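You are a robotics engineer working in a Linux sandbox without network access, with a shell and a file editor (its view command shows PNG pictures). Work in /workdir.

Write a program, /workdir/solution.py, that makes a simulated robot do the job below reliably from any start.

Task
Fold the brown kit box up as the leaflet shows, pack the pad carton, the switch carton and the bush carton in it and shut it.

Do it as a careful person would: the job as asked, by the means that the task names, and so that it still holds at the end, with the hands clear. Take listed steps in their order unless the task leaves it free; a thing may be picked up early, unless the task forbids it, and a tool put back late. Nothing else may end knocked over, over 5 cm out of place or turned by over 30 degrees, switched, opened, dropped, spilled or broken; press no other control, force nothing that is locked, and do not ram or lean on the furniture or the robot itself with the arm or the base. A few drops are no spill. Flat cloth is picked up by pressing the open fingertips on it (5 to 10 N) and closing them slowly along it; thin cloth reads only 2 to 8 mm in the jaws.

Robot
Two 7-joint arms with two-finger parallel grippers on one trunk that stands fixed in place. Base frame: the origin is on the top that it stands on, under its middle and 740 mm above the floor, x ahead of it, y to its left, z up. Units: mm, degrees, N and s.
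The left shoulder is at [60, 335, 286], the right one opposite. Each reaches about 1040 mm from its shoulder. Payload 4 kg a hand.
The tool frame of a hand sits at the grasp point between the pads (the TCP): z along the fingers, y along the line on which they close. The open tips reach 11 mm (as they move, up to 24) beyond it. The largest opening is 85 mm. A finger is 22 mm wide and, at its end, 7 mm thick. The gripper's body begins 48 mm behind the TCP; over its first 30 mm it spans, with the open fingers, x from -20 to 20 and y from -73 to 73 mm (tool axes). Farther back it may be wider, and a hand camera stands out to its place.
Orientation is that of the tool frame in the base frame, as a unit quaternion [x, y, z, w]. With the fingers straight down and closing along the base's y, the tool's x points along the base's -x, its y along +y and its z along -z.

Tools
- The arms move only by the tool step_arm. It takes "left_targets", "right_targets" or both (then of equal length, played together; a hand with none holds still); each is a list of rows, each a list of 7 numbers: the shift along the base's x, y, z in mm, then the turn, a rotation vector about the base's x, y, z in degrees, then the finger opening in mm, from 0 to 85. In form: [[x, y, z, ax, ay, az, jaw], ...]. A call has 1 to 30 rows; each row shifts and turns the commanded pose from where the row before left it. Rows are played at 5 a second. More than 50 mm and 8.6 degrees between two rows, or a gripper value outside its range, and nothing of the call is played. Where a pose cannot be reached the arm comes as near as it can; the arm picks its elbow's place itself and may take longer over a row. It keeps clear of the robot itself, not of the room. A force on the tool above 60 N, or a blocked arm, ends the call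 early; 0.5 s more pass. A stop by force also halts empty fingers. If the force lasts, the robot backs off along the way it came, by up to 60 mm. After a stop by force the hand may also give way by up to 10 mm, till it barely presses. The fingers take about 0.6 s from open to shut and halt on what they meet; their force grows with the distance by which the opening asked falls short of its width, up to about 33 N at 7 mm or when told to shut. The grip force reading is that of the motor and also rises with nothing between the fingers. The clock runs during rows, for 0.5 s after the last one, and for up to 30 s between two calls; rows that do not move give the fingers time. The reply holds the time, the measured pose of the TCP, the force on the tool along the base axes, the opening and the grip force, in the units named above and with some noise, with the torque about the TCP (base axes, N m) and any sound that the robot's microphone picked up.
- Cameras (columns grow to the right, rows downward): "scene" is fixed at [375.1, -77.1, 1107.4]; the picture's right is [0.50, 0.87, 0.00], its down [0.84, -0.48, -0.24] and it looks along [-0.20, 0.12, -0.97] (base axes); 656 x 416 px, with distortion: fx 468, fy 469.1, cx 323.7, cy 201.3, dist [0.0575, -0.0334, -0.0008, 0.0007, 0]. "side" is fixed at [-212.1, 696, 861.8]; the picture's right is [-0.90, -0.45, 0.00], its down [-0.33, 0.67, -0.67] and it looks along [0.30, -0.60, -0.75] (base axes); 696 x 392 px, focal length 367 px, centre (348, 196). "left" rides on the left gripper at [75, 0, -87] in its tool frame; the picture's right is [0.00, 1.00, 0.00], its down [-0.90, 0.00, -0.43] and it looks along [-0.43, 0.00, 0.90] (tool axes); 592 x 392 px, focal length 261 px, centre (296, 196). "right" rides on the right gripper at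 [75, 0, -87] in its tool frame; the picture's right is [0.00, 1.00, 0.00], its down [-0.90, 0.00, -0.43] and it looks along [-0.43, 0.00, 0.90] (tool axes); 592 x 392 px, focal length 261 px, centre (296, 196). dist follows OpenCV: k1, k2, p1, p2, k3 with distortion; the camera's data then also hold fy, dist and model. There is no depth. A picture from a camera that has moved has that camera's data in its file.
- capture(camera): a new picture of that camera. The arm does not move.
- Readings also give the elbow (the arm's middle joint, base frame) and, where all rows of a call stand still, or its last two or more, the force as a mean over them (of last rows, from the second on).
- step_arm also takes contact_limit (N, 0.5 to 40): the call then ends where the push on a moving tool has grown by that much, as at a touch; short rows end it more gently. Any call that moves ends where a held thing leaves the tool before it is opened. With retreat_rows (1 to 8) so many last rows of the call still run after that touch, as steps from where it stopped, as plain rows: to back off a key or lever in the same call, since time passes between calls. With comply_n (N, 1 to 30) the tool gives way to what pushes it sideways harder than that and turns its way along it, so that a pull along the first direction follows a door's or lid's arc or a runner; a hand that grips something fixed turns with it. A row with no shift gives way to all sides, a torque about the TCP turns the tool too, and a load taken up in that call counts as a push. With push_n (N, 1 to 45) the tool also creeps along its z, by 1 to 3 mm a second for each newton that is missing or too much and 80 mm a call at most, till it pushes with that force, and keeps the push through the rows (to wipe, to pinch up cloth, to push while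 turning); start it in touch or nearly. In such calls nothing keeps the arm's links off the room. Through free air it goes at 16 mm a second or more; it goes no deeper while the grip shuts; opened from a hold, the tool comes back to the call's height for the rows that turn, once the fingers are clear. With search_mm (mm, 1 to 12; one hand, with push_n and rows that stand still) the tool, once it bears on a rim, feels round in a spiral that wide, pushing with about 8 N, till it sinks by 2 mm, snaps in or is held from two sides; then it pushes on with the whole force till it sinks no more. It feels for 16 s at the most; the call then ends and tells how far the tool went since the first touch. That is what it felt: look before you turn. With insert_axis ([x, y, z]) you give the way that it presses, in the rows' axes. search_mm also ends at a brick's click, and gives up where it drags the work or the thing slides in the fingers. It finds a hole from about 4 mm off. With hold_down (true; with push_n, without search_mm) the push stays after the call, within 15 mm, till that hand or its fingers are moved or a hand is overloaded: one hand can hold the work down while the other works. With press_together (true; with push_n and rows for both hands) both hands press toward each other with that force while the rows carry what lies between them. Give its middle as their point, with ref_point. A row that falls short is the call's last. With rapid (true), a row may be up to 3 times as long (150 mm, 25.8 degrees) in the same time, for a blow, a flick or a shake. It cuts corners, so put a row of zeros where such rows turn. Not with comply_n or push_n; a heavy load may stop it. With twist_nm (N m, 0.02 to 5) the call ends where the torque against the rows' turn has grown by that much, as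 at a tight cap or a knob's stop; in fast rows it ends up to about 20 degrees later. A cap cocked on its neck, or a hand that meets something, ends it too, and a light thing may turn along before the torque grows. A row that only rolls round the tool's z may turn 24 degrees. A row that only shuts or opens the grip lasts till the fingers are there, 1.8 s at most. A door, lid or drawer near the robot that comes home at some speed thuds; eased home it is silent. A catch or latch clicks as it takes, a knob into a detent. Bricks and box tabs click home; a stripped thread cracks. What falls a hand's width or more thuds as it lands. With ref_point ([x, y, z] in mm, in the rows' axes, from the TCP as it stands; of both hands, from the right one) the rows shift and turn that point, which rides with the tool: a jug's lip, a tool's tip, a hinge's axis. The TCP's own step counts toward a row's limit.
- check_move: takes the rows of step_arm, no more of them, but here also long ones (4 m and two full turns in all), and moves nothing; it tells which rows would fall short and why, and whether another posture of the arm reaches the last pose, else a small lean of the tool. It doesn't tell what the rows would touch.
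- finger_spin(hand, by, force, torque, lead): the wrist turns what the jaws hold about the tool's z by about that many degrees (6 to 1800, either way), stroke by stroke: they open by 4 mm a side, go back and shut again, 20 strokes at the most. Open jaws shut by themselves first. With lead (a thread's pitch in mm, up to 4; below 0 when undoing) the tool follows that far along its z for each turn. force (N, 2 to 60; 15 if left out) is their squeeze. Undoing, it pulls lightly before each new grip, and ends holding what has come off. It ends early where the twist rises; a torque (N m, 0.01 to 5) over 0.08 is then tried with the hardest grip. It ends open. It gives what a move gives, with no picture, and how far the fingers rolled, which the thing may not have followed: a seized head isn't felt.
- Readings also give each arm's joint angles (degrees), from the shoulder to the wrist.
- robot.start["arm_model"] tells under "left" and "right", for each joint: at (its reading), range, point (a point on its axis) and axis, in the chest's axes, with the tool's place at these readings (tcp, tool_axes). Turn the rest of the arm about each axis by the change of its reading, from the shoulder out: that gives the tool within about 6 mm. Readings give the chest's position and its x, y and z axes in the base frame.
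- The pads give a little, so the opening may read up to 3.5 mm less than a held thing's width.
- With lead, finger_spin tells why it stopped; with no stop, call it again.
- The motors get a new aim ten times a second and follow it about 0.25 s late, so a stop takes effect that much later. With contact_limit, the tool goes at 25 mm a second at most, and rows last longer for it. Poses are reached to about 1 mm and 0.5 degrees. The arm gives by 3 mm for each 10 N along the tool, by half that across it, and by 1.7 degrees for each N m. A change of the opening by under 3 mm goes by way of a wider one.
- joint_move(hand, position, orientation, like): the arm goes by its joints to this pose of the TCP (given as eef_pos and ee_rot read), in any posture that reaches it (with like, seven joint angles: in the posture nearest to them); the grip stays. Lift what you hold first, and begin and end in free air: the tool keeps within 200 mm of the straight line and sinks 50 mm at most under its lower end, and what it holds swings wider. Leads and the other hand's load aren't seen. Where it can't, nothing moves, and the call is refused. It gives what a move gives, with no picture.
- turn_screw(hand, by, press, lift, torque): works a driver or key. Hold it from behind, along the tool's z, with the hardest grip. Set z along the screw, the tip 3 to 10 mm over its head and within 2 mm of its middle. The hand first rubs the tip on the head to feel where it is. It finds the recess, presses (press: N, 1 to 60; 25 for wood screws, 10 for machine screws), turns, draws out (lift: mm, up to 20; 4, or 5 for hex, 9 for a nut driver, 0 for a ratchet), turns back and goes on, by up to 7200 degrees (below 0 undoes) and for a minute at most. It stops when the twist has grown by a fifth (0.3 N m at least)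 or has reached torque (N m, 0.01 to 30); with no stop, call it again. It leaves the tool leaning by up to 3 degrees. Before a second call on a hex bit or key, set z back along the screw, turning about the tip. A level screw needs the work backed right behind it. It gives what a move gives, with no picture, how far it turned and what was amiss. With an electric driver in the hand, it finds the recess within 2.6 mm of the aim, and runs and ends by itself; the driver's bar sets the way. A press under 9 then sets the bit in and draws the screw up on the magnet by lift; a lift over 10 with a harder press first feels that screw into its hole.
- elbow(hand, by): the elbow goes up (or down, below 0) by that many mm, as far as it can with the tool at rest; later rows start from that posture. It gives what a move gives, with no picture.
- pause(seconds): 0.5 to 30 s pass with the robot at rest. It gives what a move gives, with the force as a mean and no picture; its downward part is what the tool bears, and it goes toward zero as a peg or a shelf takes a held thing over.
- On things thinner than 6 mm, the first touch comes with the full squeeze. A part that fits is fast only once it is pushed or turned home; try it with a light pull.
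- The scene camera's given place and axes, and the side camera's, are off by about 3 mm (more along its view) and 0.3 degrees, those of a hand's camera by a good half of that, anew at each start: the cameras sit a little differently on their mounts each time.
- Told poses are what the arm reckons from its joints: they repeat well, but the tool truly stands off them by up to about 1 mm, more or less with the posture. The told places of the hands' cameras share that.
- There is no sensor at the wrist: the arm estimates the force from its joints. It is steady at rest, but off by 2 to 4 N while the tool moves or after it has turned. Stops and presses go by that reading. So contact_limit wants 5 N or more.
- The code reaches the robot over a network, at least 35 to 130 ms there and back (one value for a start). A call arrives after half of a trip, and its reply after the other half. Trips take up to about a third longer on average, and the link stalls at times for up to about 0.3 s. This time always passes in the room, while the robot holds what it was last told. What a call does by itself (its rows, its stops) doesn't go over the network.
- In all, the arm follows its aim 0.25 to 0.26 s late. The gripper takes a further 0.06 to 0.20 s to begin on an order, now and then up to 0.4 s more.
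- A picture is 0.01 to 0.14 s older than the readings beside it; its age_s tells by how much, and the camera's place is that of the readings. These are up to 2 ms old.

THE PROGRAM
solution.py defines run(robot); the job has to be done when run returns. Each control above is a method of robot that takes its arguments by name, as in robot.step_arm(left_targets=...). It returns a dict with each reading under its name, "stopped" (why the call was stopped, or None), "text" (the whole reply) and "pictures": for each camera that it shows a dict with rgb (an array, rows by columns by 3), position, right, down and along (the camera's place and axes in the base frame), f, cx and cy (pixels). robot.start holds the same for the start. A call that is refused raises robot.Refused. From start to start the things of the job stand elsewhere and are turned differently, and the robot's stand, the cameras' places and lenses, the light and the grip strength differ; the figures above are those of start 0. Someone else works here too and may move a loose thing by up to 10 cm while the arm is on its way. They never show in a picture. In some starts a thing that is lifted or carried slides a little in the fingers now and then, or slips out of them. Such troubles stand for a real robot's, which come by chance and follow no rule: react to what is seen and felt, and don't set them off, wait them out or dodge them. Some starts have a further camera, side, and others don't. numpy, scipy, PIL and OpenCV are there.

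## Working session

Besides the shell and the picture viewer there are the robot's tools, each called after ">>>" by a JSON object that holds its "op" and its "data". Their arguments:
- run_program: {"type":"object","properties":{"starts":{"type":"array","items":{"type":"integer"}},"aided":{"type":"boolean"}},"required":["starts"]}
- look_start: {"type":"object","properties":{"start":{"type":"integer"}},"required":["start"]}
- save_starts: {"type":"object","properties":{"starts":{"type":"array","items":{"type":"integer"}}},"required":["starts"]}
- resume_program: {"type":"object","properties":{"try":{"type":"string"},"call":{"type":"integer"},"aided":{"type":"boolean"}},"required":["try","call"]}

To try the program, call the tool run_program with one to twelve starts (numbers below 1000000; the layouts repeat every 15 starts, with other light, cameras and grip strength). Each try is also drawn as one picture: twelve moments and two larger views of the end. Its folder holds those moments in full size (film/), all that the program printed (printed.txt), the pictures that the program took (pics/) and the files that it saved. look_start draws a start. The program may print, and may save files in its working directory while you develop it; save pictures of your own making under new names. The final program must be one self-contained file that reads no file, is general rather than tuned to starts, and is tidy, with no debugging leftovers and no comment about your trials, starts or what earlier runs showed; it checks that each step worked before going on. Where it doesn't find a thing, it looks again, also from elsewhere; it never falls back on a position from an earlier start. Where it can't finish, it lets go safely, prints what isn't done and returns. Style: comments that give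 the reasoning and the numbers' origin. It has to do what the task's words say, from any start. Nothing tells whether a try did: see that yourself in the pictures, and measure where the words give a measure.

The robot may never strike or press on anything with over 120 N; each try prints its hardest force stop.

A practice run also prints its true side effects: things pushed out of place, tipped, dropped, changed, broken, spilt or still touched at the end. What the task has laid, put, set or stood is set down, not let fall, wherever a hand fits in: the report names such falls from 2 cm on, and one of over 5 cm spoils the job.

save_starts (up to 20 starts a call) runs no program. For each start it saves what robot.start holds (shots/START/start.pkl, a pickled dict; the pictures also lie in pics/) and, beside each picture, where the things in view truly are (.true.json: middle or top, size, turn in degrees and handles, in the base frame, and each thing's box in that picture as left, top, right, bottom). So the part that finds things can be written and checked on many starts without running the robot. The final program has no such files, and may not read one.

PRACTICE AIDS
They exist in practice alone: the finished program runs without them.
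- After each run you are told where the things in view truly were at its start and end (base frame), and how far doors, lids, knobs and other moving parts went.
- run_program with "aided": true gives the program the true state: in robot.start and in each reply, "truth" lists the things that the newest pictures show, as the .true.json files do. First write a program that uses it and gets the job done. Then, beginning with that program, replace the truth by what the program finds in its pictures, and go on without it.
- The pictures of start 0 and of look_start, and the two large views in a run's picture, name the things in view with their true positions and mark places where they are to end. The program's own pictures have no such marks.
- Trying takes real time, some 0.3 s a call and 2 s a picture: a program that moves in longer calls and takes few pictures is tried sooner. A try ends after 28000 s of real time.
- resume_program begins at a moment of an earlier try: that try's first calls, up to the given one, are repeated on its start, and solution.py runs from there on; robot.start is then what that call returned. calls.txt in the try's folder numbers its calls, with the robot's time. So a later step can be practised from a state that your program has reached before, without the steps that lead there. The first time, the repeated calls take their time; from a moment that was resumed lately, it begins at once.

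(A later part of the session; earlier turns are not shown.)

```bash
cd /workdir && cat src/p3_box.py src/p4_jobs.py
```

```text
# ---------------------------------------------------------------- the box

# The flat blank as measured in the hand cameras' pictures. Box frame: the origin is under the
# middle of the floor, x points to the right side and y to the lid. The card is 3 mm thick and
# bends about its middle. pivot is a point of a panel's crease, out leads away from the crease.
CARD = 3.0
Panel = namedtuple("Panel", "parent pivot out length outline")


def _panels():
    def across(half):
        return half + [(-x, y) for x, y in half[::-1]]

    table = {
        "floor": (None, (0, 0), (0, 1), across([(96.5, -86.5), (96.5, 86.9)])),
        "front wall": ("floor", (0, -86.5), (0, -1), across([(97.5, -139.6), (97.5, -86.5)])),
        "wall top": ("front wall", (0, -139.6), (0, -1), across([(93.5, -146.4), (93.5, -139.6)])),
        "inner wall": ("wall top", (0, -146.4), (0, -1), across([(91.5, -197.5), (93.5, -146.4)])),
        "back wall": ("floor", (0, 86.9), (0, 1), across([(97, 86.9), (97, 139.8)])),
        "lid": ("back wall", (0, 139.8), (0, 1), across([(92.2, 139.8), (92.2, 302.7)])),
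        "flap": ("lid", (0, 302.7), (0, 1), across([(86, 302.7), (76, 346.7)]))}
    ear = [(100, 83.2), (148.3, 83.2), (148.3, 125), (138, 142.5), (100, 142.5)]
    wing = [(92.2, 146), (100, 147), (110, 154), (120, 165), (136, 194), (136, 277), (92.2, 295)]
    side = [(96.5, -84.5), (149.7, -84.5), (149.7, 84.5), (96.5, 84.5)]
    for which, s in (("left", -1), ("right", 1)):
        table[which + " side"] = ("floor", (96.5 * s, 0), (s, 0), np.multiply(side, [s, 1])[::s])
        table[which + " wing"] = ("lid", (92.2 * s, 235), (s, 0), np.multiply(wing, [s, 1])[::s])
        for end, e in (("front", -1), ("back", 1)):
            table["%s %s ear" % (which, end)] = (which + " side", (96.5 * s, 83.2 * e), (0, e),
                                                 np.multiply(ear, [s, e])[::s * e])
    panels = {}
    for name, (parent, pivot, out, outline) in table.items():
        pivot, out = np.r_[pivot, CARD / 2], np.r_[out, 0.0]
        outline = np.c_[outline, np.full(len(outline), CARD / 2)]
        panels[name] = Panel(parent, pivot, out, ((outline - pivot) @ out).max(), outline)
    return panels


PANELS = _panels()


def frames(angles):
    """For each panel, the turn and the shift that take it from the flat blank to its place
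    when the creases are at these angles (flat where none is given)."""
    found = {"floor": (np.eye(3), np.zeros(3))}
    for name, panel in PANELS.items():
        if panel.parent:
            turn, shift = found[panel.parent]
            own = turn @ about(np.cross(panel.out, Z), angles.get(name, 0.0))
            found[name] = own, shift + (turn - own) @ panel.pivot
    return found


def outlines(angles):
    return [PANELS[name].outline @ turn.T + shift for name, (turn, shift) in frames(angles).items()]


def _dots(outline, step=10.0):
    rim = [a + (b - a) * t for a, b in zip(outline, np.roll(outline, -1, 0))
           for t in np.linspace(0, 1, int(norm(b - a) / step) + 1, endpoint=False)]
    low, high = outline.min(0), outline.max(0)
    inner = [(x, y, CARD / 2) for x in np.arange(low[0], high[0], 2.2 * step)
             for y in np.arange(low[1], high[1], 2.2 * step)
             if cv2.pointPolygonTest(outline[:, :2].astype(np.float32), (x, y), True) > 8]
    return np.array(rim + inner)


DOTS = {name: _dots(panel.outline) for name, panel in PANELS.items()}


def card_dots(*states, above=-1.0, without=()):
    """Dots all over the card (box frame) in each of these states, above a height."""
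    dots = np.vstack([DOTS[name] @ turn.T + shift
                      for angles in states for name, (turn, shift) in frames(angles).items()
                      if name not in without])
    return np.unique(dots[dots[:, 2] > above].round(), axis=0)


class Crease:
    """A panel's crease as it lies in the box frame. Its points are given by how far they are
    out (along the unfolded panel), up (where the panel points at 90 degrees) and along it."""

    def __init__(self, name, angles):
        panel = PANELS[name]
        turn, shift = frames(angles)[panel.parent]
        self.origin, self.out, self.up = turn @ panel.pivot + shift, turn @ panel.out, turn @ Z
        self.axis = np.cross(self.out, self.up)

    def point(self, out, up, along=0.0):
        return self.origin + out * self.out + up * self.up + along * self.axis

    def ray(self, degrees):
        return cos(degrees) * self.out + sin(degrees) * self.up


# ---------------------------------------------------------------- the folds

def link(length, angle):
    return length * np.array([cos(angle), sin(angle)])


class Pusher:
    """Shut fingers that push a panel with their flank, the stiff way of the fingers. They lean
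    along the crease as wanted, and 4 degrees inward so that the leading edge is the lowest."""

    def __init__(self, crease, along, lean, flip, stand=94):
        self.crease, self.along, self.lean, self.flip = crease, along, lean, flip
        self.axes = facing(-cos(lean) * crease.ray(stand) - sin(lean) * crease.axis,
                           flip * crease.ray(stand - 90))
        self.low = -np.sign(round(self.axes[:, 1] @ crease.up, 3))

    def at(self, out, up, flank=1, along=None):
        """The tips' leading (1) or trailing (-1) edge at a point."""
        point = self.crease.point(out, up, self.along if along is None else along)
        return tip_at(point, self.axes, 0, 7 * self.low, -11 * self.flip * flank)

    def against(self, hinge, angle, length, inset=16.0, gap=0.0, along=None):
        """Against the outside of a panel that points at an angle from a hinge (out, up): the
        flank on its edge while it overhangs, then the tips on its face, inset from the edge."""
        if angle < 90:
            spot = length * cos(angle) + gap, max(-hinge[1], length * sin(angle) - inset)
        else:
            spot = (length - inset) * cos(angle), (length - inset) * sin(angle)
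        face = np.add(hinge, spot) + CARD / 2 * np.array([sin(angle), max(0, -cos(angle))])
        return self.at(*face, 1 if angle < 184 else -1, along)

    def astride(self, out, up, twist):
        """Open fingers at the front wall: the lower one's flank holds the inner wall in, and a
        twist brings the upper one over the wall's top."""
        point = self.crease.point(out, up - 92 * abs(sin(self.lean)), 18 * np.sign(self.lean))
        axes = rz(twist * np.sign(self.lean)).T @ self.axes
        return tip_at(point, axes, 85, 49.5 * self.low, 11 * self.flip)


class Sweeper:
    """Shut fingers that swing an ear round. They push far from its crease and close to the
    side's, which would otherwise be the one to yield."""

    def __init__(self, crease, axes):
        self.crease, self.axes = crease, axes
        self.hull = np.array([[x, y * way, z] for x in (-11, 11) for way in (-1, 1)
                              for y, z in ((7, 0), (13, -8), (13, -30))]) @ axes.T

    def at(self, angle, gap=0.0):
        """Towards 90 degrees the fingers rise and draw in. Their friction then lifts the ear's
        tip over the floor's slot, in which it would catch."""
        c = self.crease
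        radius = np.interp(angle, (0, 20, 100, 150), (50, 54, 34, 42))
        height = np.interp(angle, (45, 105, 150), (19, 27, 22))
        height += 15 * norm(self.axes[:2, 2])  # the fingers' links stay above the walls
        return self.against(c.point(0, 0, height * np.sign(c.axis[2])) + radius * c.ray(angle),
                            c.ray(angle + 90), gap)

    def against(self, touch, ahead, gap):
        return tip_at(touch - ((self.hull @ ahead).max() + CARD / 2 + gap) * ahead, self.axes, 0)

    def nudge(self):
        """Round the corner and against the side, which the ear's fold has pushed outward."""
        c = self.crease
        return [self.against(c.point(out, 0, 36 * np.sign(c.axis[2])), c.up, gap)
                for out, gap in ((40, 18), (-25, 18), (-25, -4), (-25, 12))]


class LidHand:
    """The hand behind the lid, whose fingers close along the box. Spots are (out, up) from the
    back wall's crease; the hand stands at 90 degrees when upright, less when leaning back."""

    def __init__(self, lean, flip):
        self.crease, self.lean, self.flip = Crease("back wall", {}), lean, flip

    def at(self, spot, stand, jaw, ahead):
        """The line of the tips' plane that lies so far ahead of its middle, at a spot."""
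        z = -cos(self.lean) * self.crease.ray(stand) - sin(self.lean) * self.crease.axis
        axes = facing(z, self.flip * np.cross(self.crease.ray(stand + 90), z))
        lowest = -11 * np.sign(round(axes[2, 0], 3))
        return tip_at(self.crease.point(*spot), axes, jaw, self.flip * ahead, lowest)

    def round_flap(self, angle, stand, jaw, up=0):
        return self.at(link(216.5, angle) + link(12, stand) + (jaw / 7, up), stand, jaw, 0)

    def behind(self, angle, gap=0):
        return self.at(link(216, angle) - link(22, 80) + (gap + 3, 0), 60, 0, 7)

    def on_lid(self, lid, distance, jaw=0):
        spot = link(52.9, 90) + link(distance, 90 + lid) + link(CARD / 2, lid)
        return self.at(spot, 60, jaw, jaw / 2 + 7 * (lid < 60))

    def swing(self, start):
        return [self.behind(a) for a in np.linspace(start, 92, 5)] + [
            self.on_lid(lid, distance) for lid, distance in ((15, 135), (30, 120))]


def pressing(spot, azimuth, tilt, flip):
    """Shut fingers that press on a spot with an edge of their tips, leaning to an azimuth."""
    away = rz(azimuth) @ X
    return tip_at(spot, facing(-cos(tilt) * Z - sin(tilt) * away, -flip * away), 0, 0, -11 * flip)


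def _holds(xs, ys, z=CARD, azimuths=range(0, 360, 30), tilts=((25, 1), (25, -1), (42, 1))):
    return [[shifted(pose, 75 * Z), pose] for pose in (
        pressing((x, y, z), azimuth, tilt, flip) for x in xs for y in ys
        for azimuth in azimuths for tilt, flip in tilts)]


LID_HANDS = [LidHand(lean, flip) for lean in (0, 12, -12, 24, -24) for flip in (1, -1)]
# The front hand leans so far back that the flap's edge swings past it.
TUCKERS = [Pusher(Crease("front wall", {}), 0, lean, flip, stand - abs(lean) / 6)
           for lean in (0, 15, -15, 30, -30) for stand, flip in ((61, 1), (53, -1), (48, 1), (45, -1))]
HOLDS = {"floor": _holds((-40, 0, 40), (-30, 50)), "lid": _holds((-25, 0, 25), (180, 220)),
         "middle": _holds((0, -15, 15), (55,)),  # in line with a pull, which so can't turn the box
         "front": [[way.at(20, 110), way.at(2, 36), way.at(50, 36), way.at(-14, 75)] for way in TUCKERS]}
HOLD_STACKS = {panel: stacked(paths) for panel, paths in HOLDS.items()}


class Job:
    """A piece of work on some panels for one hand, while the other holds the box: the ways to do
    it, and each one's main poses (box frame) beside the states that the card then is in."""

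    def __init__(self, hold, ways, outline, states, panels):
        self.hold, self.ways, self.paths = hold, ways, [outline(way) for way in ways]
        self.stack, self.card = stacked(self.paths), card_dots(*states)
        self.raised = self.card[self.card[:, 2] > 8]
        rest = [card_dots(state, without=panels) for state in states]
        self.merit = np.array([min(map(hand_gap, path, rest)) for path in self.paths]) / 5
        self.hold_merit = np.array([1 if hold == "front" else (hand_gap(path[1], self.raised) - 8) / 12
                                    for path in HOLDS.get(hold, ())])


def pushers(crease, alongs, leans=(0, 15, -15, 30, -30)):
    return [Pusher(crease, along, lean, flip) for lean in leans for along in alongs for flip in (1, -1)]


def bent(angles, name, angle):
    """The state with one crease at an angle. A side's ears meet the flat card at 135 degrees,
    and are bent back from there on."""
    ears = {name.replace("side", end + " ear"): -2.8 * (angle - 135) for end in ("front", "back")}
    return {**angles, **(ears if "side" in name and angle > 135 else {}), name: angle}


def fold_job(angles, name, top):
    length = PANELS[name].length
    alongs = (0, 18, -18) if "wing" in name else (0, 30, -30)
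    return Job(PANELS[name].parent, pushers(Crease(name, angles), alongs), lambda way: [
        way.at(length + 10, 85), way.at(length + 10, 0),
        *(way.against((0, 0), angle, length) for angle in (45, 90, 125, top))],
        [bent(angles, name, angle) for angle in (0, 20, 45, 90, 125, top)], [name])


def ear_job(angles, name, top):
    ways = [Sweeper(Crease(name, angles), about(rz(azimuth) @ X, tilt) @ facing(-Z, rz(roll) @ X))
            for tilt, azimuth in [(0, 0)] + [(11, a) for a in range(0, 360, 45)]
            for roll in (0, 90, 180, 270)]
    ways = [way for way in ways if way.axes[:, 2] @ way.crease.ray(100) > -0.06]  # the tips lead
    now, front = angles[name], "front" in name
    return Job("floor", ways, lambda way: [
        shifted(way.at(now, 14), 65 * Z), way.at(now, 14), *map(way.at, (20, 60, 110, top)),
        *way.nudge()[1:3] * front],
        [bent(angles, name, angle) for angle in (now, now, 20, 60, 110, top, 85, 85)], [name])


# Front wall, wall top and inner wall (degrees) and the tips' inset, on the way over. The inner
# crease is folded first and goes soft. Then the wall top stays steep and carries the tabs clear
# over the floor; folded first itself, it would jam them on the floor short of their slots.
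FRONT = ("front wall", "wall top", "inner wall")
ROLL = ((0, 4, 11, 16), (0, 12, 22, 15), (0, 20, 34, 13), (0, 20, 60, 13), (0, 20, 88, 16),
        (10, 22, 80, 14), (30, 25, 78, 12), (55, 25, 78, 9), (80, 25, 78, 4), (90, 30, 80, 21),
        (90, 45, 85, 16))


def roll_path(way):
    end = 18 * np.sign(way.lean)
    return [way.against(link(53.1, a) + link(6.8, a + b), a + b + c, 51.1, inset, along=end)
            for a, b, c, inset in ROLL]


def roll_job(angles, name, top):
    ways = pushers(Crease(name, angles), (53, -53, 0), (27, -27, 22, -22, 31, -31))
    states = [(0, 0, 0), ROLL[0], *ROLL[2::2], (top, top, top)]
    return Job("middle", ways, lambda way: [
        way.at(124, 85), way.at(124, 0), *roll_path(way)[2::2], way.astride(-7, 56, 12)],
        [{**angles, **dict(zip(FRONT, state))} for state in states],
        FRONT + ("left front ear", "right front ear"))


LID = ("back wall", "lid", "flap", "left wing", "right wing")


def raise_job(angles, name, top):
    return Job("floor", LID_HANDS, lambda way: [
        way.round_flap(0, 95, 50, 70), way.round_flap(0, 95, 50), way.round_flap(72, 113, 0),
        way.behind(22, 30), way.behind(55), way.behind(top + 9)],
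        [bent(angles, name, angle) for angle in (0, 0, 72, 22, 48, top + 5)], LID)


def carry_job(angles):
    """Pinches on the sides that stand upright, with the fingers still open."""
    grips = [tip_at(crease.point(0, 26 + abs(lean) / 4, along),
                    facing(-cos(lean) * Z - sin(lean) * crease.axis, flip * crease.axis), CARD)._replace(jaw=30)
             for lean in (0, 12, -12, 24, -24) for along in (0, 35, -35) for flip in (1, -1)
             for side in HANDS if angles.get(side + " side", 0) > 75
             for crease in [Crease(side + " side", angles)]]
    return grips and Job(None, grips, lambda grip: [shifted(grip, 65 * Z), grip], [angles] * 2, [])


def pack_job(angles, name, top):
    """That a hand reaches down into the box, closing across the pad carton and along the other
    two, beside which the fingers have no room."""
    ways = [rz(turn + 90 * (name == "pad")) @ ry(tilt) @ facing(-Z, X) for tilt in (0, 11, -11) for turn in (0, 180)]
    return Job(None, ways, lambda axes: [tip_at((SLOTS[name], 3, z), axes, 70) for z in (110, 7)], [angles] * 2, [])


def lid_slope(angles):
    """The direction of the lid's far edge from the foot of the back wall, up to the upright."""
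    return min(angles["back wall"] + 0.75 * angles.get("lid", 0), 88)


def shut_job(angles, name, top):
    return Job("front", LID_HANDS, lambda way: [
        shifted(way.behind(lid_slope(angles), 30), 80 * Z), way.behind(lid_slope(angles), 30),
        way.behind(65), way.behind(92), way.on_lid(45, 100), way.on_lid(top, 76, 85)],
        [angles, angles, {**angles, "back wall": 65}]
        + [{**angles, "back wall": 90, name: angle} for angle in (5, 45, top)], LID)


# The leaflet's steps; those of a stage can be taken in either order. top is how far the crease
# is bent, result what is left of that: held for some seconds, a crease keeps 58 % of its bend.
# - The sides end upright, or their ears would stand too high for the inner wall to pass.
# - The front ears end a little short of square, so that the front wall closes them.
# - The wings end leaning inward and so find their way between the sides by themselves.
# - The flap ends far short of square: it springs against the front wall and keeps the lid shut.
# Wings and flap are creased while the bench still backs the lid. The back wall only stays up
# once the wings hook behind the back ears; till then the lid's weight draws it back.
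Step = namedtuple("Step", "name job top result")
SET_TIME = 4.5  # seconds; a longer hold adds nothing
SLOTS = {"pad": -2, "switch": 55, "bush": -57}  # a row across the box, with equal gaps of 11 mm
STAGES = [
    [Step(s + " side", fold_job, 155, {s + " side": 89, s + " front ear": -30, s + " back ear": -30})
     for s in HANDS],
    [Step(s + " front ear", ear_job, 152, {s + " front ear": 84}) for s in HANDS],
    [Step("front wall", roll_job, 90, dict.fromkeys(FRONT + ("left front ear", "right front ear"), 90))],
    [Step(s + " back ear", ear_job, 155, {s + " back ear": 89}) for s in HANDS],
    [Step(s + " wing", fold_job, 165, {s + " wing": 96}) for s in HANDS],
    [Step("flap", fold_job, 108, {"flap": 62})],
    [Step("back wall", raise_job, 90, {"back wall": 39})],
    *([Step(name, pack_job, 0, {})] for name in SLOTS),
    [Step("lid", shut_job, 90, {"back wall": 89, "lid": 91, "flap": 88})]]
```

```bash
cd /workdir && cat src/p4b_plan.py src/p5b_eyes.py
```

```text
# ---------------------------------------------------------------- planning

Plan = namedtuple("Plan", "merit hand way q hold hold_q")


def plans(room, job, place, now=None, enough=1.0, cache=None):
    """Ways to share a job out between the arms with the box at a place, the best first.
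    Of equally good ones, those that move the joints least from where they are now are liked."""
    def effort(hand, q):
        return 0 * q[..., 0] if now is None else swing(q, now[hand]) / 700

    found, cache = [], {} if cache is None else cache
    for hand in HANDS:
        other = OTHER[hand]
        work = room.options(hand, place.pose(job.stack))
        work = work._replace(merit=np.minimum(work.merit, job.merit[work.path]))
        if not (work.merit > 0).any():
            continue
        if job.hold is None:
            found.append((work.merit.max(), Plan(work.merit.max(), hand, *[None] * 4)))
            continue
        if (other, job.hold) not in cache:
            holds = room.options(other, place.pose(HOLD_STACKS[job.hold]))
            backed = (room.inside(place.to_base(HOLD_STACKS[job.hold].p[1, holds.path])) - 15) / 25
            holds = holds._replace(merit=np.minimum(holds.merit, backed))
            cache[other, job.hold] = holds, arm_balls(other, holds.q[-1], 0.0)
        holds, hold_balls = cache[other, job.hold]
        hold_merit = np.minimum(holds.merit, job.hold_merit[holds.path])
        cost = effort(hand, work.q[0]) + 0.15 * work.path / len(job.ways)
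        best = 0.0
        for k in np.argsort(cost - work.merit)[:12]:
            usable = np.nonzero(hold_merit > max(best - 0.2, 0))[0]
            if not len(usable) or work.merit[k] < best - 0.2 or (now is None and best >= enough):
                break
            balls = arm_balls(hand, work.q[:, k], job.stack.jaw[:, work.path[k]])
            gap = (to_balls(hold_balls[usable], balls.reshape(-1, 3), np.tile(RADII, len(balls)))
                   - RADII).min(1)
            merit = np.minimum(np.minimum(hold_merit[usable], work.merit[k]), (gap - 8) / 34)
            liking = merit - cost[k] - effort(other, holds.q[1, usable])
            i = usable[liking.argmax()]
            best = max(best, merit[liking.argmax()])
            found.append((liking.max(), Plan(merit[liking.argmax()], hand, work.path[k], work.q[0, k],
                                             holds.path[i], holds.q[0, i])))
        if now is None and best >= enough:
            break
    return [plan for _, plan in sorted(found, key=lambda f: -f[0]) if plan.merit > 0]


def footing(room, place):
    """How well the bench bears the box's middle strip, on which the hands press and over which
    its weight lies."""
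    return room.inside(place.to_base(oblong(120, 280))).min()


def suits(room, job, place, cache, moved=True):
    """The merit of a place for a job. Where the box already lies, a near thing will do."""
    card, gap = (job.card, 6) if moved else (job.raised, -3)
    if footing(room, place) < gap - (6 if job.hold in (None, "front") else 20):
        return 0.0
    if room.gaps(place.to_base(card)).min() < gap:
        return 0.0
    return max([plan.merit for plan in plans(room, job, place, enough=0.6, cache=cache)], default=0.0)


def shift_between(a, b):
    """How far the box's corners go from one place to the other."""
    return np.hypot(b.x - a.x, b.y - a.y) + 2.2 * abs(wrap(b.yaw - a.yaw))


class Routes:
    """The shortest ways by which the box can slide from where it lies to all other places,
    turned if there are grips on it. Flat card may lie under the robot's feet, and is soon drawn
    out from there."""

    def __init__(self, room, angles, start, grips):
        def hindrance(places):
            """The least gap round the card and a hand on it, and a toll for card under the feet."""
            points = lay(dots, places)
            fixed, stand = room.gaps(points, stand=False), to_stand(points)
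            gap = np.where(dots[:, 2] > 8, np.minimum(fixed, stand), fixed).min(1)
            if grips:
                hands = np.min([room.gaps(lay(grips.stack.p[1, :12], places) + z * Z) for z in (70, 150)], 0)
                gap = np.minimum(gap, hands.max(1) - 60)
            return gap, 1 + (stand < 0).sum(1) / 10

        dots = card_dots(angles)[::4]
        yaws = start.yaw - room.bench.yaw + np.arange(0, 360, 10 if grips else 360)
        places = np.vstack([start, room.places(20, yaws)])
        leeway = norm(self.corner(places) - self.corner(start)) / 4  # none is asked of the start
        borne = room.inside(lay(oblong(120, 280), places)).min(1)
        kept = (borne >= np.minimum(-30, borne[0] + leeway - 3)) & (norm(places[:, :2]) < 850)
        places, leeway = places[kept], leeway[kept]
        gap, toll = np.hstack([hindrance(part) for part in np.array_split(places, len(places) // 500 + 1)])
        kept = gap >= np.minimum(14, gap[0] + leeway - 3)
        self.places, toll = places[kept], toll[kept]
        self.tree = cKDTree(self.corner(self.places))
        steps = self.tree.sparse_distance_matrix(self.tree, 38, output_type="coo_matrix")
        self.cost, self.before = dijkstra(steps.multiply(toll).tocsr(), indices=0, return_predecessors=True)

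    @staticmethod
    def corner(places):
        """Places as points whose distances tell how far the box's corners move."""
        x, y, yaw = np.transpose(places)
        return np.stack([x, y, 130 * cos(yaw), 130 * sin(yaw)], -1)

    def length(self, goal):
        off, k = self.tree.query(self.corner(goal))
        return self.cost[k] if off < 25 else np.inf

    def to(self, goal):
        """The places after the start up to a goal."""
        route, k = [goal], self.before[self.tree.query(self.corner(goal))[1]]
        while k > 0:
            route.append(Place(*self.places[k]))
            k = self.before[k]
        return route[::2][::-1]


def good_place(room, stages, routes, turning, toll):
    """The place for the box where most of the coming jobs can be done without moving it again.
    A sample of the bench is tried, the denser the nearer, and then the best ones' neighbours."""
    def worth(place):
        count, sure, cache = 0.0, 1.0, {}
        for jobs in stages:
            merits = sorted((suits(room, job, place, cache) for job in jobs), reverse=True)
            effort.extend(merits)
            for ease in ramp(np.array(merits), 0.1, 0.6) ** 0.5:
                sure *= 0.75 + 0.25 * ease if count else ease ** 2  # a nudge may mend one lack
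                count += sure * ease
            if sure < 0.45:
                break
        return count - routes.length(place) / 130 - toll(place) if count > 0.2 else -np.inf

    tried, effort = {}, []
    order = routes.cost * np.random.default_rng(0).random(len(routes.cost)) ** 0.4
    for k in np.argsort(order)[:np.isfinite(order).sum()]:
        tried[Place(*routes.places[k])] = worth(Place(*routes.places[k]))
        if np.count_nonzero(effort) > 250:
            break
    for step in (20, 14, 8):
        for best in sorted(tried, key=tried.get)[-2:]:
            for move in np.vstack([np.eye(3), -np.eye(3)]) * [step, step, 0.4 * step * turning]:
                place = Place(*(best + move).round(3))
                tried[place] = tried[place] if place in tried else worth(place)
    if not np.isfinite(max(tried.values())):
        raise Trouble("there is no place where the arms reach the box")
    return max(tried, key=tried.get)


CUBE = grid(np.linspace(-0.5, 0.5, 9), np.linspace(-0.5, 0.5, 7), [-0.5, 0, 0.5])


class Carton(namedtuple("Carton", "p R size")):
    """A carton: its middle, its axes as columns, and its length, width and height along them."""

    @property
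    def half(self):
        """How far it extends above and below its middle."""
        return np.abs(self.R[2]) @ self.size / 2

    @property
    def flat(self):
        return self.p[2] < self.size[2] / 2 + CARD + 0.1

    @property
    def place(self):
        return Place(*self.p[:2], atan2(-self.R[0, 1], self.R[1, 1]))

    @property
    def dots(self):
        return CUBE * self.size @ self.R.T + self.p

    def at(self, place, z=0.0):
        """The carton lying flat at a place."""
        return place.pose(Carton((z + self.size[2] / 2) * Z, np.eye(3), self.size))

    def pose(self, grip):
        return Pose(self.p + self.R @ grip.p, self.R @ grip.R, grip.jaw)


GRIP_AXES = np.array([np.column_stack([np.cross(y, z), y, z]) for y in (X, -X, Y, -Y, Z, -Z)
                      for angle in np.arange(0, 360, 11.25) for z in [about(y, angle) @ np.roll(y, 1)]])


def raised(pose, by):
    """A pose moved upward in the plane of the pads."""
    return shifted(pose, by * unit(Z - pose.R[2, 1] * pose.R[:, 1]))


def has_room(pose, dots):
    """Whether a hand can come down to a pose."""
    return all(hand_gap(way, dots) > 5 and finger_gap(way, dots) > 2.5 for way in (
        pose, raised(pose, 18), raised(pose, 36), shifted(pose, 75 * Z), shifted(pose, 130 * Z)))


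def carton_grips(carton, goal, dots):
    """The grips on a carton (its frame) that serve both where it lies and at a goal, each with
    the hand's greater tilt. The tips stay 4 mm over what it stands on, and the carton comes
    40 mm into the jaws at the most."""
    tilts = np.maximum(*(acos(-GRIP_AXES[..., 2] @ c.R[2]) for c in (carton, goal)))
    for k in np.nonzero(tilts < 36 + acos(carton.R[2] @ goal.R[2]) / 4)[0]:
        axes = GRIP_AXES[k]
        width, extent = carton.size @ np.abs(axes[:, 1:])
        depth = min(40 - extent / 2, *((c.half - 4 - 11 * x - (width / 2 + 14) * y) / z
                                       for c in (carton, goal) for x, y, z in [np.abs(c.R[2] @ axes)]))
        grip = tip_at(depth * axes[:, 2], axes, width)
        if (np.abs((depth - 8) * axes[:, 2]) < np.divide(carton.size, 2)).all() and all(
                has_room(c.pose(grip)._replace(jaw=min(85, width + spare)), dots)
                for c, spare in ((carton, 16), (goal, 7))):
            yield grip, tilts[k]


def carton_route(room, carton, goal, dots):
    """Twelve points for a carton's underside, from over where it lies to over a goal: above the
    bench, well away from the robot's stand, and no higher than the dots underneath demand."""
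    a, b = carton.p * [1, 1, 0], goal.p * [1, 1, 0]
    radius, t = np.hypot(*carton.size[:2]) / 2, np.linspace(0, 1, 12)[:, None]
    bends = grid(*[np.arange(-240, 241, 40)] * 2, [0])
    routes = a + (b - a) * t + 4 * t * (1 - t) * bends[:, None]
    away = cdist(routes.reshape(-1, 3)[:, :2], dots[:, :2]) - 12 - norm(b - a) / 15
    under_hand = np.interp(away, (radius, radius + 1, 75, 105, 106), (0, 45, 60, 85, 500))  # its outline
    routes[..., 2] = np.maximum(0, (dots[:, 2] - under_hand).max(1)).reshape(-1, 12) + 17
    gap = np.min([room.gaps(routes + z * Z) for z in (15, 70)], 0)[:, 1:-1]
    edge = room.inside(routes)[:, 1:-1].min(1)
    cost = (norm(bends) + 2 * np.maximum(0, 140 - gap).mean(1) + 3 * np.maximum(0, 70 - edge)
            + 3 * routes[..., 2].max(1))
    cost[(gap.min(1) < radius + 5) | (edge < 20)] = np.inf
    return routes[cost.argmin()] if np.isfinite(cost.min()) else None


def carton_paths(room, carton, goals, dots):
    """Hand paths (base frame) that take a carton to one of some goals at one spot: over it, at
    it, along a route and at the goal. With each path goes its goal."""
    route = carton_route(room, carton, goals[0], dots)
    if route is None:
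        return [], []
    # Close by its column an arm can only reach with the hand leaning outward.
    found, t, middle = [], np.linspace(0, 1, len(route)), route[len(route) // 2]
    lean_axis = unit(np.cross(Z, middle - SHOULDER * [1, np.sign(middle[1]), 1]))
    for goal, alike in itertools.product(goals, (rz(0), rz(180), rx(180), ry(180))):
        end = goal._replace(R=goal.R @ alike)
        turn = turn_between(carton.R, end.R)
        for (grip, tilt), lean in itertools.product(carton_grips(carton, end, dots), (0, 25)):
            leans = lean * np.minimum(1, 3 * np.minimum(t, 1 - t))
            borne = [Carton(point + 20 * sin(a) * Z, about(lean_axis, a) @ about(turn, part) @ carton.R, carton.size)
                     for point, part, a in zip(route, t, leans)]
            at, way = carton.pose(grip), [shifted(c.pose(grip), c.half * Z) for c in borne]
            over = shifted(at, 75 * Z)._replace(jaw=min(85, grip.jaw + 16))
            if min(hand_gap(pose, dots[dots[:, 2] > 40]) for pose in way) > 18:
                tight = 60 * (grip.jaw > 75)
                found.append((tilt + lean + tight + norm(turn) / 12, [over, at, *way, end.pose(grip)], goal))
    found.sort(key=lambda f: f[0])
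    return [f[1] for f in found], [f[2] for f in found]


def drag_paths(room, carton, dots):
    """Hand paths that press on a carton's top and draw it 30 mm to where there is most room."""
    def freedom(shift):
        near = cdist((carton.dots + shift)[:, :2], standing[:, :2]).min(1, initial=60)
        return min(near.min(), room.inside(carton.dots + shift).min(), room.gaps(carton.dots + shift).min()) + near.mean()

    standing = dots[dots[:, 2] > 8]
    top = carton.p + (np.divide(carton.size, 2) / np.maximum(np.abs(carton.R[2]), 1e-3)).min() * Z
    shifts = sorted(30 * rz(np.arange(0, 360, 15)) @ X, key=lambda shift: -freedom(shift / 2) - freedom(shift))
    presses = [pressing(top, azimuth, tilt, flip) for tilt in (10, 25) for azimuth in range(0, 360, 30) for flip in (1, -1)]
    return [[shifted(press, 75 * Z), press, shifted(press, shift)] for shift in shifts[:2] for press in presses
            if has_room(press, dots) and has_room(shifted(press, shift), dots)]


def best_arm(room, paths, now):
    """An arm for one of some paths (base frame; the earlier, the better liked): the hand, the
    path's number and the postures along it. None if no arm can play any."""
    chances = []
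    for hand in HANDS if paths else ():
        found = room.options(hand, stacked(paths))
        cost = swing(found.q[0], now[hand]) / 700 + 0.4 * found.path / len(paths)
        chances += [(merit - c, c, hand, k, q) for merit, c, k, q in zip(found.merit, cost, found.path, found.q[0])]
    best, liking = None, -np.inf
    for hope, cost, hand, k, q in sorted(chances, key=lambda chance: -chance[0])[:40]:
        if hope < liking + 0.05:
            break
        trace, merit = room.rehearse(hand, q, paths[k])
        if merit > 0.05 and merit - cost > liking:
            best, liking = (hand, k, trace), merit - cost
    return best


class Eyes(Arms):
    """Keeps track of the box, its creases and the cartons, and moves the arms among them."""

    def __init__(self, robot):
        super().__init__(robot)
        self.box, self.angles, self.cartons = None, {}, {}
        self.dropped = set()  # cartons that have slipped and not yet been set down by hand
        self.stages = [list(stage) for stage in STAGES]
        self.holding = None  # the hand that presses the box down, the panel, which of HOLDS, and how hard
        self.home = {hand: self.joints(hand) for hand in HANDS}
        self.cameras = Cameras(robot.start["pictures"])
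        self.pictures, self.pictured = [], None

    def views(self):
        """What the cameras show; the pictures serve till the robot next moves."""
        if self.pictured is not self.reply:
            robot, self.pictured = robot_balls(self.reply), self.reply
            self.pictures = [View(camera, self.robot.capture(camera=camera)["pictures"][camera], robot)
                             for camera in self.cameras.part]
        return [self.cameras.correct(view) for view in self.pictures]

    def look_round(self, rise):
        """Pictures with the hands raised and rolled, which is safe before the room is known."""
        views, ways = [], {hand: np.sign(self.joints(hand)[6]) * MIRROR[hand][1] for hand in HANDS}
        for up in (rise, 0):
            for hand in HANDS:
                raised = shifted(self.told[hand], up * Z)
                self.play(hand, [raised, raised._replace(R=rz(90 * ways[hand]) @ raised.R)], mm=40, degrees=8)
            views += [view for view in self.views() if view.camera in HANDS or not up]
        return views

    def looks(self, *points):
        """Views from where the cameras are, and then of each point from a side not yet taken."""
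        yield self.views()
        taken = [view.position for view in self.views() if view.camera in HANDS]
        dots = self.box.to_base(card_dots(self.angles))
        for point in points:
            poses = [Pose(point - axes @ [30, 0, 250], axes, 85.0) for tilt in (20, 0, 40)
                     for azimuth in range(0, 360, 30) for axes in [rz(azimuth) @ ry(tilt) @ facing(-Z, X)]]
            poses = [pose for pose in poses if hand_gap(pose, dots) > 70
                     and (unit(taken - point) @ unit(pose.p + pose.R @ HAND_BALLS[6, :3] - point)).max() < cos(33)]
            try:
                hand, _ = self.alone([[pose] for pose in poses])
            except (Unreachable, Blocked):
                continue
            taken += [view.position for view in self.views() if view.camera == hand]
            yield self.views()

    def survey(self):
        """Find the room, the flat blank and the cartons."""
        views = self.views()
        for rise in (130, 50, -110):
            views += self.look_round(rise)
            leaflet = find_leaflet(views)
            bench = leaflet and find_bench(views, leaflet)
            blank = bench and find_blank(views, Room(bench, leaflet))
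            if blank:
                break
        else:
            raise Trouble("the leaflet, the bench or the flat box can't be found")
        self.room = Room(bench, leaflet)
        self.box = self.cameras.fit([s for view in views for s in box_sightings(view, self.room, blank, {})], blank)
        bare = self.room.places(25, [0]) * [1, 1, 0]
        self.cameras.balance(views, bare[np.min([self.room.inside(bare), self.room.gaps(bare), to_balls(
            bare, self.box.to_base(card_dots({})), 0)], 0) > 30])
        for name in CARTONS:
            self.find_carton(name, self.box.to_base(0 * Z), [self.cameras.correct(view) for view in views])

    def spot_box(self, doubtful=()):
        """Take the box's place from the present views. False if they don't show it."""
        def sightings(place):
            names = firm_panels(self.angles, doubtful)
            return [s for view in self.views() for s in box_sightings(view, self.room, place, self.angles, names)]

        place = track(sightings(self.box), self.box, 18, 150)
        if not is_seen(sightings(place), place):
            return False
        self.set_box(self.cameras.fit(sightings(place), place))
        return True

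    def set_box(self, place):
        for name in filter(self.in_box, self.cartons):
            self.cartons[name] = place.pose(self.box.local(self.cartons[name]))
        self.box = place

    def in_box(self, name):
        return (np.abs(self.box.from_base(self.cartons[name].p)[:2]) < (96, 85)).all()

    def is_packed(self, name):
        """Whether a carton has been laid flat in its lane, clear of where the flap comes down."""
        carton = self.box.local(self.cartons[name])
        in_lane = (np.abs(carton.dots[:, :2] - (SLOTS[name], 6)) < (carton.size[1] / 2 + 8, 72)).all()
        return in_lane and carton.flat and name not in self.dropped

    def see_box(self):
        if not any(self.spot_box() for _ in self.looks(*[self.box.to_base(0 * Z)] * 3)):
            raise Trouble("the box can't be seen")

    def gauge(self, name, expected, states, earlier=()):
        """Read a crease's angle: which of some states do the views show? Where they show little,
        the expected angle is the likeliest."""
        self.angles[name] = expected
        self.spot_box([other for other in states[0] if states[0][other] != states[-1][other]])
        scores = crease_scores([*earlier, *self.views()], self.room, self.box, self.angles, states)
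        surprise = ramp(np.abs([state[name] - expected for state in states]), 2, 14)
        self.angles.update(states[np.argmax(scores - 3 * surprise)])
        return self.angles[name]

    def inspect(self, name, expected, least, states):
        """Make sure that a crease has kept some angle; two more looks come before a no."""
        earlier, middle = [], Crease(name, self.angles).point(0, 20)
        for views in self.looks(*[self.box.to_base(middle)] * 2):
            if self.gauge(name, expected, states, earlier) >= least:
                return
            earlier += [view for view in views if view.camera in HANDS]
        raise Trouble("the %s stands at %d degrees only" % (name, self.angles[name]))

    def see_carton(self, name):
        """Follow a carton, unless the robot or the box hide it."""
        carton, posed = self.cartons[name], frames(self.angles)
        top = self.box.from_base(carton.p + carton.half * Z)
        views = [view for view in self.views() for eye in [self.box.from_base(view.position)]
                 if card_depth(eye, unit(top - eye)[None], posed)[0] > norm(top - eye)]
        if carton.flat:
            sightings = carton_sightings(views, name, carton.p[2] - carton.half)
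            place = either_way(sightings, track(sightings, carton.place, 10, 35))
            count, mean = quality(sightings, place, 3)
            gone = count >= 20 and mean < 0.3
            if is_seen(sightings, place):
                self.cartons[name] = self.lying(name, place)
        else:
            views = [view for view in views
                     if norm(view.position - carton.p) < 300 and np.isfinite(view.read(carton.dots[None])).all()]
            gone = views and fallen_quality(views, name, carton) < 0.12
        if gone:
            self.find_fallen(name, carton.p)
            raise Trouble("the %s carton isn't where it was" % name)

    def see_cartons(self):
        for name in itertools.filterfalse(self.is_packed, self.cartons):
            self.see_carton(name)

    def find_fallen(self, name, near):
        """Look for a carton near a point from three sides, and else on the whole bench."""
        views = []
        for new in self.looks(*[near * [1, 1, 0]] * 2):
            views += [view for view in new if all(norm(view.position - old.position) > 20 for old in views)]
        self.spot_box()
        carton = find_fallen(views, name, near, [self.box.to_base(panel) for panel in outlines(self.angles)])
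        self.note("fallen", name, near, carton)  # dev
        if carton is None:
            self.find_carton(name, near * [1, 1, 0], views)
        elif abs(carton.R[2, 2]) > cos(9) and carton.p[2] < carton.size[2] / 2 + 9:
            self.cartons[name] = self.lying(name, carton.place)
        else:
            self.cartons[name] = carton

    def find_carton(self, name, near, earlier):
        """Search the whole bench for a flat carton: from here, then round a point, then elsewhere."""
        places = self.room.places(12, np.arange(0, 180, 20))
        places = places[self.room.gaps(places * [1, 1, 0]) > 10]
        for views in self.looks(near, near, *self.room.bench.to_base(oblong(600, 300))):
            place = find_flat([*earlier, *(view for view in views if view not in earlier)], name, places)
            if place:
                self.cartons[name] = self.lying(name, place)
                return
        raise Trouble("the %s carton can't be found" % name)

    def lying(self, name, place):
        over = self.box.from_base([*place[:2], 10])
        on_card = np.isfinite(card_depth(over, -Z[None], frames(self.angles))[0])
        return Carton(None, None, CARTONS[name].size).at(place, CARD * on_card)

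    def things(self):
        dots = card_dots(self.angles, above=15)
        cameras = np.array([shot["position"] for camera, shot in self.robot.start["pictures"].items()
                            if camera not in HANDS])
        return [(cameras, 150.0)] + [(self.box.to_base(dots), 4.0)] * bool(len(dots))

    def holds(self, hand, width):
        return max(1, width - 5) < self.measured(hand).jaw < width + 5

    def is_laden(self, hand):
        return self.measured(hand).jaw > self.told[hand].jaw + 2

    def withdraw(self, hand):
        if self.holding and self.holding[0] == hand:
            self.holding = None
            self.resync(hand)
        now = self.told[hand]
        if now.p[2] > 105:
            return
        # Straight up till the tips are over the walls, and then aside if there is need.
        clear = shifted(now, max(0, 86 - now.p[2]) * Z)
        paths = [[now, clear, shifted(now, (112 - now.p[2]) * Z + aside)]
                 for aside in [0 * X, *(30 * rz(np.arange(0, 360, 45)) @ X)]]
        ends = np.array([follow(hand, [self.joints(hand)], filled(path))[0][-1, 0] for path in paths])
        merit = self.room.merit(hand, ends[None], now.jaw, [self.balls(OTHER[hand])])
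        self.play(hand, paths[np.argmax(np.minimum(merit, 0.3))][1:], mm=25)

    def let_go(self, hand, jaw):
        self.play(hand, [self.told[hand]._replace(jaw=min(jaw, 85))], jaw=85, rest=3)
        self.withdraw(hand)

    def hands_off(self):
        for hand in sorted(HANDS, key=lambda hand: bool(self.holding) and self.holding[0] == hand):
            if self.is_laden(hand):
                self.let_go(hand, self.measured(hand).jaw + 15)
            self.withdraw(hand)

    def go_home(self):
        """Both arms back to where they began, as far as there is a way; one may wait for the other."""
        for hand in HANDS + HANDS[:1]:
            with contextlib.suppress(Blocked):
                self.take_posture(hand, self.home[hand])

    def take_posture(self, hand, q):
        if swing(self.joints(hand), q) > 8:
            self.travel(hand, Pose(*forward(hand, q)[2:], self.told[hand].jaw), q, self.things())

    def make_way(self, hand, avoid):
        """Take an arm out of the way of some postures of the other, by as little as will do."""
        self.withdraw(hand)
        now, jaw = self.joints(hand), self.told[hand].jaw
        aloft = np.array([[a, b, 0, c, 0, np.copysign(d, now[5]), now[6]] for a in range(-150, 151, 15)
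                          for b in (-30, -10, 10) for c in (50, 80) for d in (40, 90)])
        q = np.vstack([now, aloft, (now + aloft) / 2])
        others = [(arm_balls(OTHER[hand], posture, 85.0), RADII) for posture in avoid]
        gap = self.room.clearance(hand, q, jaw, [self.balls(OTHER[hand])] + others + self.things(), 40)
        self.take_posture(hand, q[np.argmax(np.minimum(gap, 40) - 0.02 * np.abs(q - now).max(1))])

    def alone(self, paths):
        """Bring an arm to the start of one of some paths (base frame), with the other arm out
        of its way. Returns the hand and the path's number."""
        best = best_arm(self.room, paths, {hand: self.joints(hand) for hand in HANDS})
        if best is None:
            raise Unreachable("no arm reaches")
        hand, k, trace = best
        self.withdraw(hand)
        self.make_way(OTHER[hand], trace[::3])
        self.travel(hand, paths[k][0], trace[0], self.things())
        return hand, k
```

```bash
cd /workdir && cat prim.py e.py drop.py tmp/cfg.py; cat an lg; ls runs 2>/dev/null | tail -5; ls
```

```text
# ---------------------------------------------------------------- development harness
import pickle,time,traceback
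LOG=open('log.txt','w'); REC=[]; MAXFAIL=5
def log(*a,**k): print(*a,file=LOG,**k); LOG.flush()
short=lambda k:''.join(w[:2] for w in k.split())
ints=lambda p:[int(round(float(x))) for x in p]
class Spy:
    def __init__(s,robot): s.r=robot; s.start=robot.start; s.Refused=robot.Refused; s.th={}; s.fresh=set(); s.n=0; s.shot={}; s.take(robot.start); s.start=dict(robot.start); s.fix()
    def fix(s):
        if s.start['time_s']>3:
            s.start['pictures']={}
            for c in('scene','side','left','right'):
                try: s.start['pictures'].update(s.capture(camera=c)['pictures'])
                except s.Refused: pass
    def take(s,r):
        t=r.get('truth') or []
        if isinstance(t,dict): t=t['things']
        for x in t: k=x['name'].replace('brown kit box ','').replace('lid wing','wing').replace('lid flap','flap'); s.th[k]=x; s.fresh.add(k)
    def __getattr__(s,name):
        def call(**k):
            s.n+=1; r=getattr(s.r,name)(**k)
            if name=='capture':
                s.take(r); p=dict(r['pictures'][k['camera']]); p['rgb']=cv2.imencode('.png',p['rgb'])[1]; s.shot[k['camera']]=p
            else:
                s.fresh=set(); s.shot={}
                ex=[l.replace('the force on the tool','')[11:70] for l in r['text'].split('\n') if ('heard' in l or 'out of reach' in l or 'stopped' in l) and 'as much as was' not in l and not ('left the tool' in l and 'move_carton' not in str(traceback.extract_stack()))]
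                if ex: log(' {#%d'%s.n,*ex,'}',end='')
            return r
        return call
D=lambda a,b:np.r_[a[0]-b[0],a[1]-b[1],wrap(a[2]-b[2])]
class W(Packer):
    last={}
    def record(s,kind,args):
        s.views(); r=s.robot
        REC.append(dict(kind=kind,args=args,n=r.n,reply={k:v for k,v in s.reply.items() if k not in('pictures','text','truth')},pics=r.shot,box=s.box and tuple(s.box),angles=dict(s.angles),
            cartons={k:tuple(c) for k,c in s.cartons.items()},cal=(s.cameras.part,s.cameras.state.copy(),{k:v.copy() for k,v in s.cameras.casts.items()}),th=dict(r.th),fresh=set(r.fresh)))
    def true(s,n):
        t=s.robot.th.get(n); return Place(*t['centre'][:2],t['yaw']) if n in s.robot.fresh else None
    def survey(s):
        s.record('start',())
        if s.reply['time_s']>8: return s.resumed()
        v=s.views
        def views():
            s.views=v; s.pictured is s.reply or s.record('round',()); s.views=views; return v()
        s.views=views; super().survey(); s.views=v
        log('bench',ints(s.room.bench),*s.cameras.part,end=''); s.box_error(); [s.carton_error(n) for n in s.cartons]
    def resumed(s):
        s.room=Room(*map(Place._make,ROOMS[LAYOUT][1]))
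        for h in HANDS: s.withdraw(h)
        s.home=dict(left=np.array([.8,23,-42,82,16,81,137]),right=np.array([-48,38,-89,92,38,88,137.]))
        V=s.views(); th=s.robot.th; at=lambda n:Place(*th[n]['centre'][:2],th[n]['yaw']); s.box=at('brown kit box'); s.angles=a={k:v for k,v in s.true_angles().items() if abs(v)>4}
        if max(a.get(k,0) for k in FRONT+LID)>80: a.update({k:90 for k in FRONT+('left front ear','right front ear','left side','right side') if k not in a})
        if max(a.get(k,0) for k in LID)>30: a.update({k:88 for k in ('left back ear','right back ear') if k not in a})
        if a.get('back wall',0)>20: a.update({k:v for k,v in {'left wing':95,'right wing':95,'flap':62}.items() if k not in a})
        for n in CARTONS:
            s.cartons[n]=s.lying(n,at(n+' carton') if n+' carton' in th else Place(*s.box.to_base([SLOTS[n],3,0])[:2],s.box.yaw+90))
        bare=s.room.places(25,[0])*[1,1,0]; s.cameras.balance(V,bare[np.min([s.room.inside(bare),s.room.gaps(bare),to_balls(bare,s.box.to_base(card_dots({})),0)],0)>30])
        done=lambda t:s.in_box(t.name) if t.name in SLOTS else a.get(t.name,0)>t.result[t.name]-9
        s.stages=[g for g in([t for t in g if not done(t)] for g in s.stages) if g]
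    def box_error(s):
        t=s.true('brown kit box')
        if t and shift_between(t,s.box)>6: log(' (ERR',ints(D(s.box,t)),')',end='')
        s.changes()
    def carton_error(s,n):
        t=s.true(n+' carton'); c=s.cartons[n]
        if t and norm(c.p-s.robot.th[n+' carton']['centre'])>6: log(' (ERR',n,ints(c.p-s.robot.th[n+' carton']['centre']),')',end='')
    def spot_box(s,doubtful=()):
        if not doubtful: s.record('box',())
        old=s.box; ok=super().spot_box(doubtful)
        if not ok: log(' UNSEEN#%d'%s.robot.n,end='')
        if shift_between(old,s.box)>9: log(' (box',ints(D(s.box,old)),')',end='')
        s.box_error(); return ok
    def gauge(s,name,e,states,earlier=()):
        s.record('gauge',(name,e,states)); g=super().gauge(name,e,states,earlier); log(' g%d'%g,end=''); return g
    def see_carton(s,n):
        s.record('carton',(n,)); old=s.cartons[n].place
        try: super().see_carton(n)
        finally:
            if norm(D(s.cartons[n].place,old)[:2])>8: log(' (%s#%d'%(n,s.robot.n),ints(D(s.cartons[n].place,old)),')',end='')
            s.carton_error(n)
    def looks(s,*p):
        for k,v in enumerate(super().looks(*p)):
            if k: log(' LOOK#%d'%s.robot.n,end='')
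            s.record('look',(k,))
            yield v
    def true_angles(s): return {k:v['now'] for k,v in s.robot.th.items() if 'now' in v and k in PANELS}
    def changes(s):
        ch={k:v for k,v in s.true_angles().items() if abs(v-s.last.get(k,0))>2 and v>-20}; s.last.update(ch); b=s.robot.th.get('brown kit box')
        if ch: log(' ->',' '.join(f"{short(k)}={v:.0f}" for k,v in ch.items()),end='')
        if b and b['tilt']>2: log(' TILT',b['tilt'],end='')
    def note(s,tag,*a):
        if tag=='step': return log('\n#%d t%.0f'%(s.robot.n,s.reply['time_s']),short(a[0]),ints(s.box),end=' ')
        if tag=='plan': return log(a[0].hand[0]+str(a[0].way),'h%d'%a[0].hold,'%.1f'%a[1],end='')
        if tag=='move': return log('\n#%d MOVE'%s.robot.n,ints(s.box),ints(a[0]),end='')
        if tag=='carton': return log(' C',a[0],a[1][0],ints(a[2].place),end='')
        if tag=='drag': return log(' DRAG',a[0],a[1][0],end='')
        if tag=='fallen':
            s.record('fallen',a[:2]); t=s.robot.th.get(a[0]+' carton'); c=a[2]
            return log(' FALLEN#%d'%s.robot.n,a[0],c and ints([*s.box.from_base(c.p),acos(abs(c.R[2,2]))]),'true',t and ints([*s.box.from_base(t['centre']),t['tilt']]),end='')
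        if tag=='refused': return log(' REFUSED',a[0],ints(s.joints(a[0])),ints(a[1]),ints(s.joints(OTHER[a[0]])),end='')
        if tag=='hop': return np.abs(s.joints(a[0])-a[1]).max()>28 and log(' HOPOFF',a[0],ints(a[1]),ints(s.joints(a[0])),ints(s.joints(OTHER[a[0]])),end='')
        if tag=='retry':
            s.last['fails']=s.last.get('fails',0)+1; log('\n#%d RETRY'%s.robot.n,a[0],end='')
            if s.last['fails']>MAXFAIL: raise Trouble('enough')
            return
        h=a[0]; B=rz(s.box.yaw)
        if tag=='pre' or tag=='put' and abs(a[1])<3: return
        log(' |',tag,*ints(a[1:]),'F%s'%str(ints(B.T@s.force(h))).replace(' ',''),end='')
        if s.robot.th:
            s.robot.capture(camera=h); s.changes(); b=s.robot.th['brown kit box']; new=Place(*b['centre'][:2],b['yaw'])
            if shift_between(new,s.box)>9: log(' (at',ints([*s.box.from_base(b['centre'])[:2],new.yaw-s.box.yaw]),')',end='')
def harness(robot,cls):
    d=cls(Spy(robot))
    try: d.survey(); d.work(); d.go_home(); log('\nDONE t%.0f'%d.reply['time_s'])
    except Exception as e: log('\nFAILED',traceback.format_exc()[-700:] if not isinstance(e,Trouble) else e)
    finally: pickle.dump(REC,open('rec.pkl','wb'))
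ROOMS=[([52.0, 162.0], [[-85.0, 155.0, 89.6], [-135.0, 97.5, 80.6]]), ([284.0, 333.0], [[310.0, 185.0, -134.9], [435.0, 195.0, -146.9]]), ([145.0, -140.0], [[-85.0, -150.0, 89.9], [-135.0, -165.0, 101.9]]), ([223.0, 270.0], [[235.0, 115.0, -135.0], [307.5, 135.0, -135.0]]), ([264.0, 379.0], [[300.0, 185.0, -135.1], [427.5, 202.5, -147.3]]), ([260.0, 400.0], [[305.0, 185.0, -135.3], [330.0, 157.5, -131.7]]), ([269.0, 377.0], [[305.0, 180.0, -135.3], [330.0, 142.5, -147.3]]), ([300.0, 343.0], [[305.0, 190.0, -135.0], [427.5, 187.5, -126.0]]), ([190.0, 145.0], [[-35.0, 185.0, 90.0], [-75.0, 105.0, 90.0]]), ([203.0, 127.0], [[-30.0, 210.0, 89.4], [-90.0, 165.0, 90.0]]), ([55.0, 159.0], [[-80.0, 200.0, 90.0], [-150.0, 105.0, 99.0]]), ([314.0, 388.0], [[310.0, 180.0, -134.7], [435.0, 165.0, -132.1]]), ([102.0, 167.0], [[-30.0, 195.0, 90.1], [-112.5, 270.0, 96.1]]), ([206.0, 135.0], [[-35.0, 195.0, 89.3], [-127.5, 120.0, 101.9]]), ([259.0, 337.0], [[310.0, 190.0, -135.1], [360.0, 120.0, -150.1]])]
LAYOUT=0
def run(robot): harness(robot,W)
class DR(W):
    rng=np.random.default_rng(SEED); left=dict(DROPS)
    def move_carton(s,name,goals): s.cur=name; return super().move_carton(name,goals)
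    def deliver(s,hand,way,end,into=None):
        width=end.jaw+10
        if into and s.left[s.cur]>0 and s.holds(hand,width):
            s.left[s.cur]-=1; way=filled(way,4); P=s.box.from_base([w.p for w in way]); d=np.maximum(np.abs(P[:,0])-96,np.abs(P[:,1])-84)
            k=int(np.argmin(np.abs(d-s.rng.uniform(-38,14))-.05*P[:,2])); s.play(hand,way[:k:5]+[way[k]],mm=25,degrees=8,laden=True); s.play(hand,[way[k]._replace(jaw=min(85,width+8))],jaw=85,rest=1); s.play(hand,[way[k]],jaw=85,rest=1)
            log(' DROP',ints(P[k]),end=''); s.last['fails']=0; return False
        return super().deliver(hand,way,end,into)
def run(robot): harness(robot,DR)

LAYOUT=10;SEED=2;DROPS=dict(pad=3,switch=3,bush=3)
#!/usr/bin/env python3
# anomalies in the logs of a run
import sys,glob,re
for d in sorted(glob.glob('/workdir/runs/%s*'%sys.argv[1])):
    t=open(d+'/log.txt').read().replace(', ',','); out=[]
    for l in t.split('\n'):
        if re.search('RETRY|FAILED|DONE|Error|File',l): out.append(l[:90]); continue
        x=re.findall(r'\((?:ERR|box|at) \[.*?\]|LOOK#\d+|UNSEEN#\d+|SIDE \w+|REFUSED|HOPOFF|TILT \S+|\{.*?\}',l); x=[y.strip('(') for y in x if 'k,click' not in y]
        x+=[m[0] for m in re.finditer(r'(?:pad|bush|switch)#\d+ \[(-?\d+),(-?\d+)',l) if abs(int(m[1]))+abs(int(m[2]))>20]
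        if 'MOVE' in l: x=[l.split()[3]]+x
        if ' li ' in l: x+=re.findall(r'li=\d+ fl=\d+ g\d+|g\d+',l)
        if x: out.append(' '.join([l.split()[0],l.split()[2] if 'MOVE' not in l else 'M']+x))
    print(d.split('_')[-1],'side'*('side' in t[:60]),' | '.join(out))
#!/bin/bash
for d in $(ls -d /workdir/runs/* | tail -${1:-1} | head -${2:-99}); do echo "== ${d##*/}"; sed 's/, /,/g' $d/log.txt; echo; done
041_start75
042_start49
043_start49
044_start49
045_start40
an
build
cp
drop.py
e.py
ed.py
f
final
kin.py
l2
lay.py
lg
maps.py
mm
mock.py
ov.py
pics
prim.py
pv.py
py
runs
rv.py
sh
shots
sim.py
solution.py
src
start0
t1.py
t2.py
t3.py
tmp
vis.py
```

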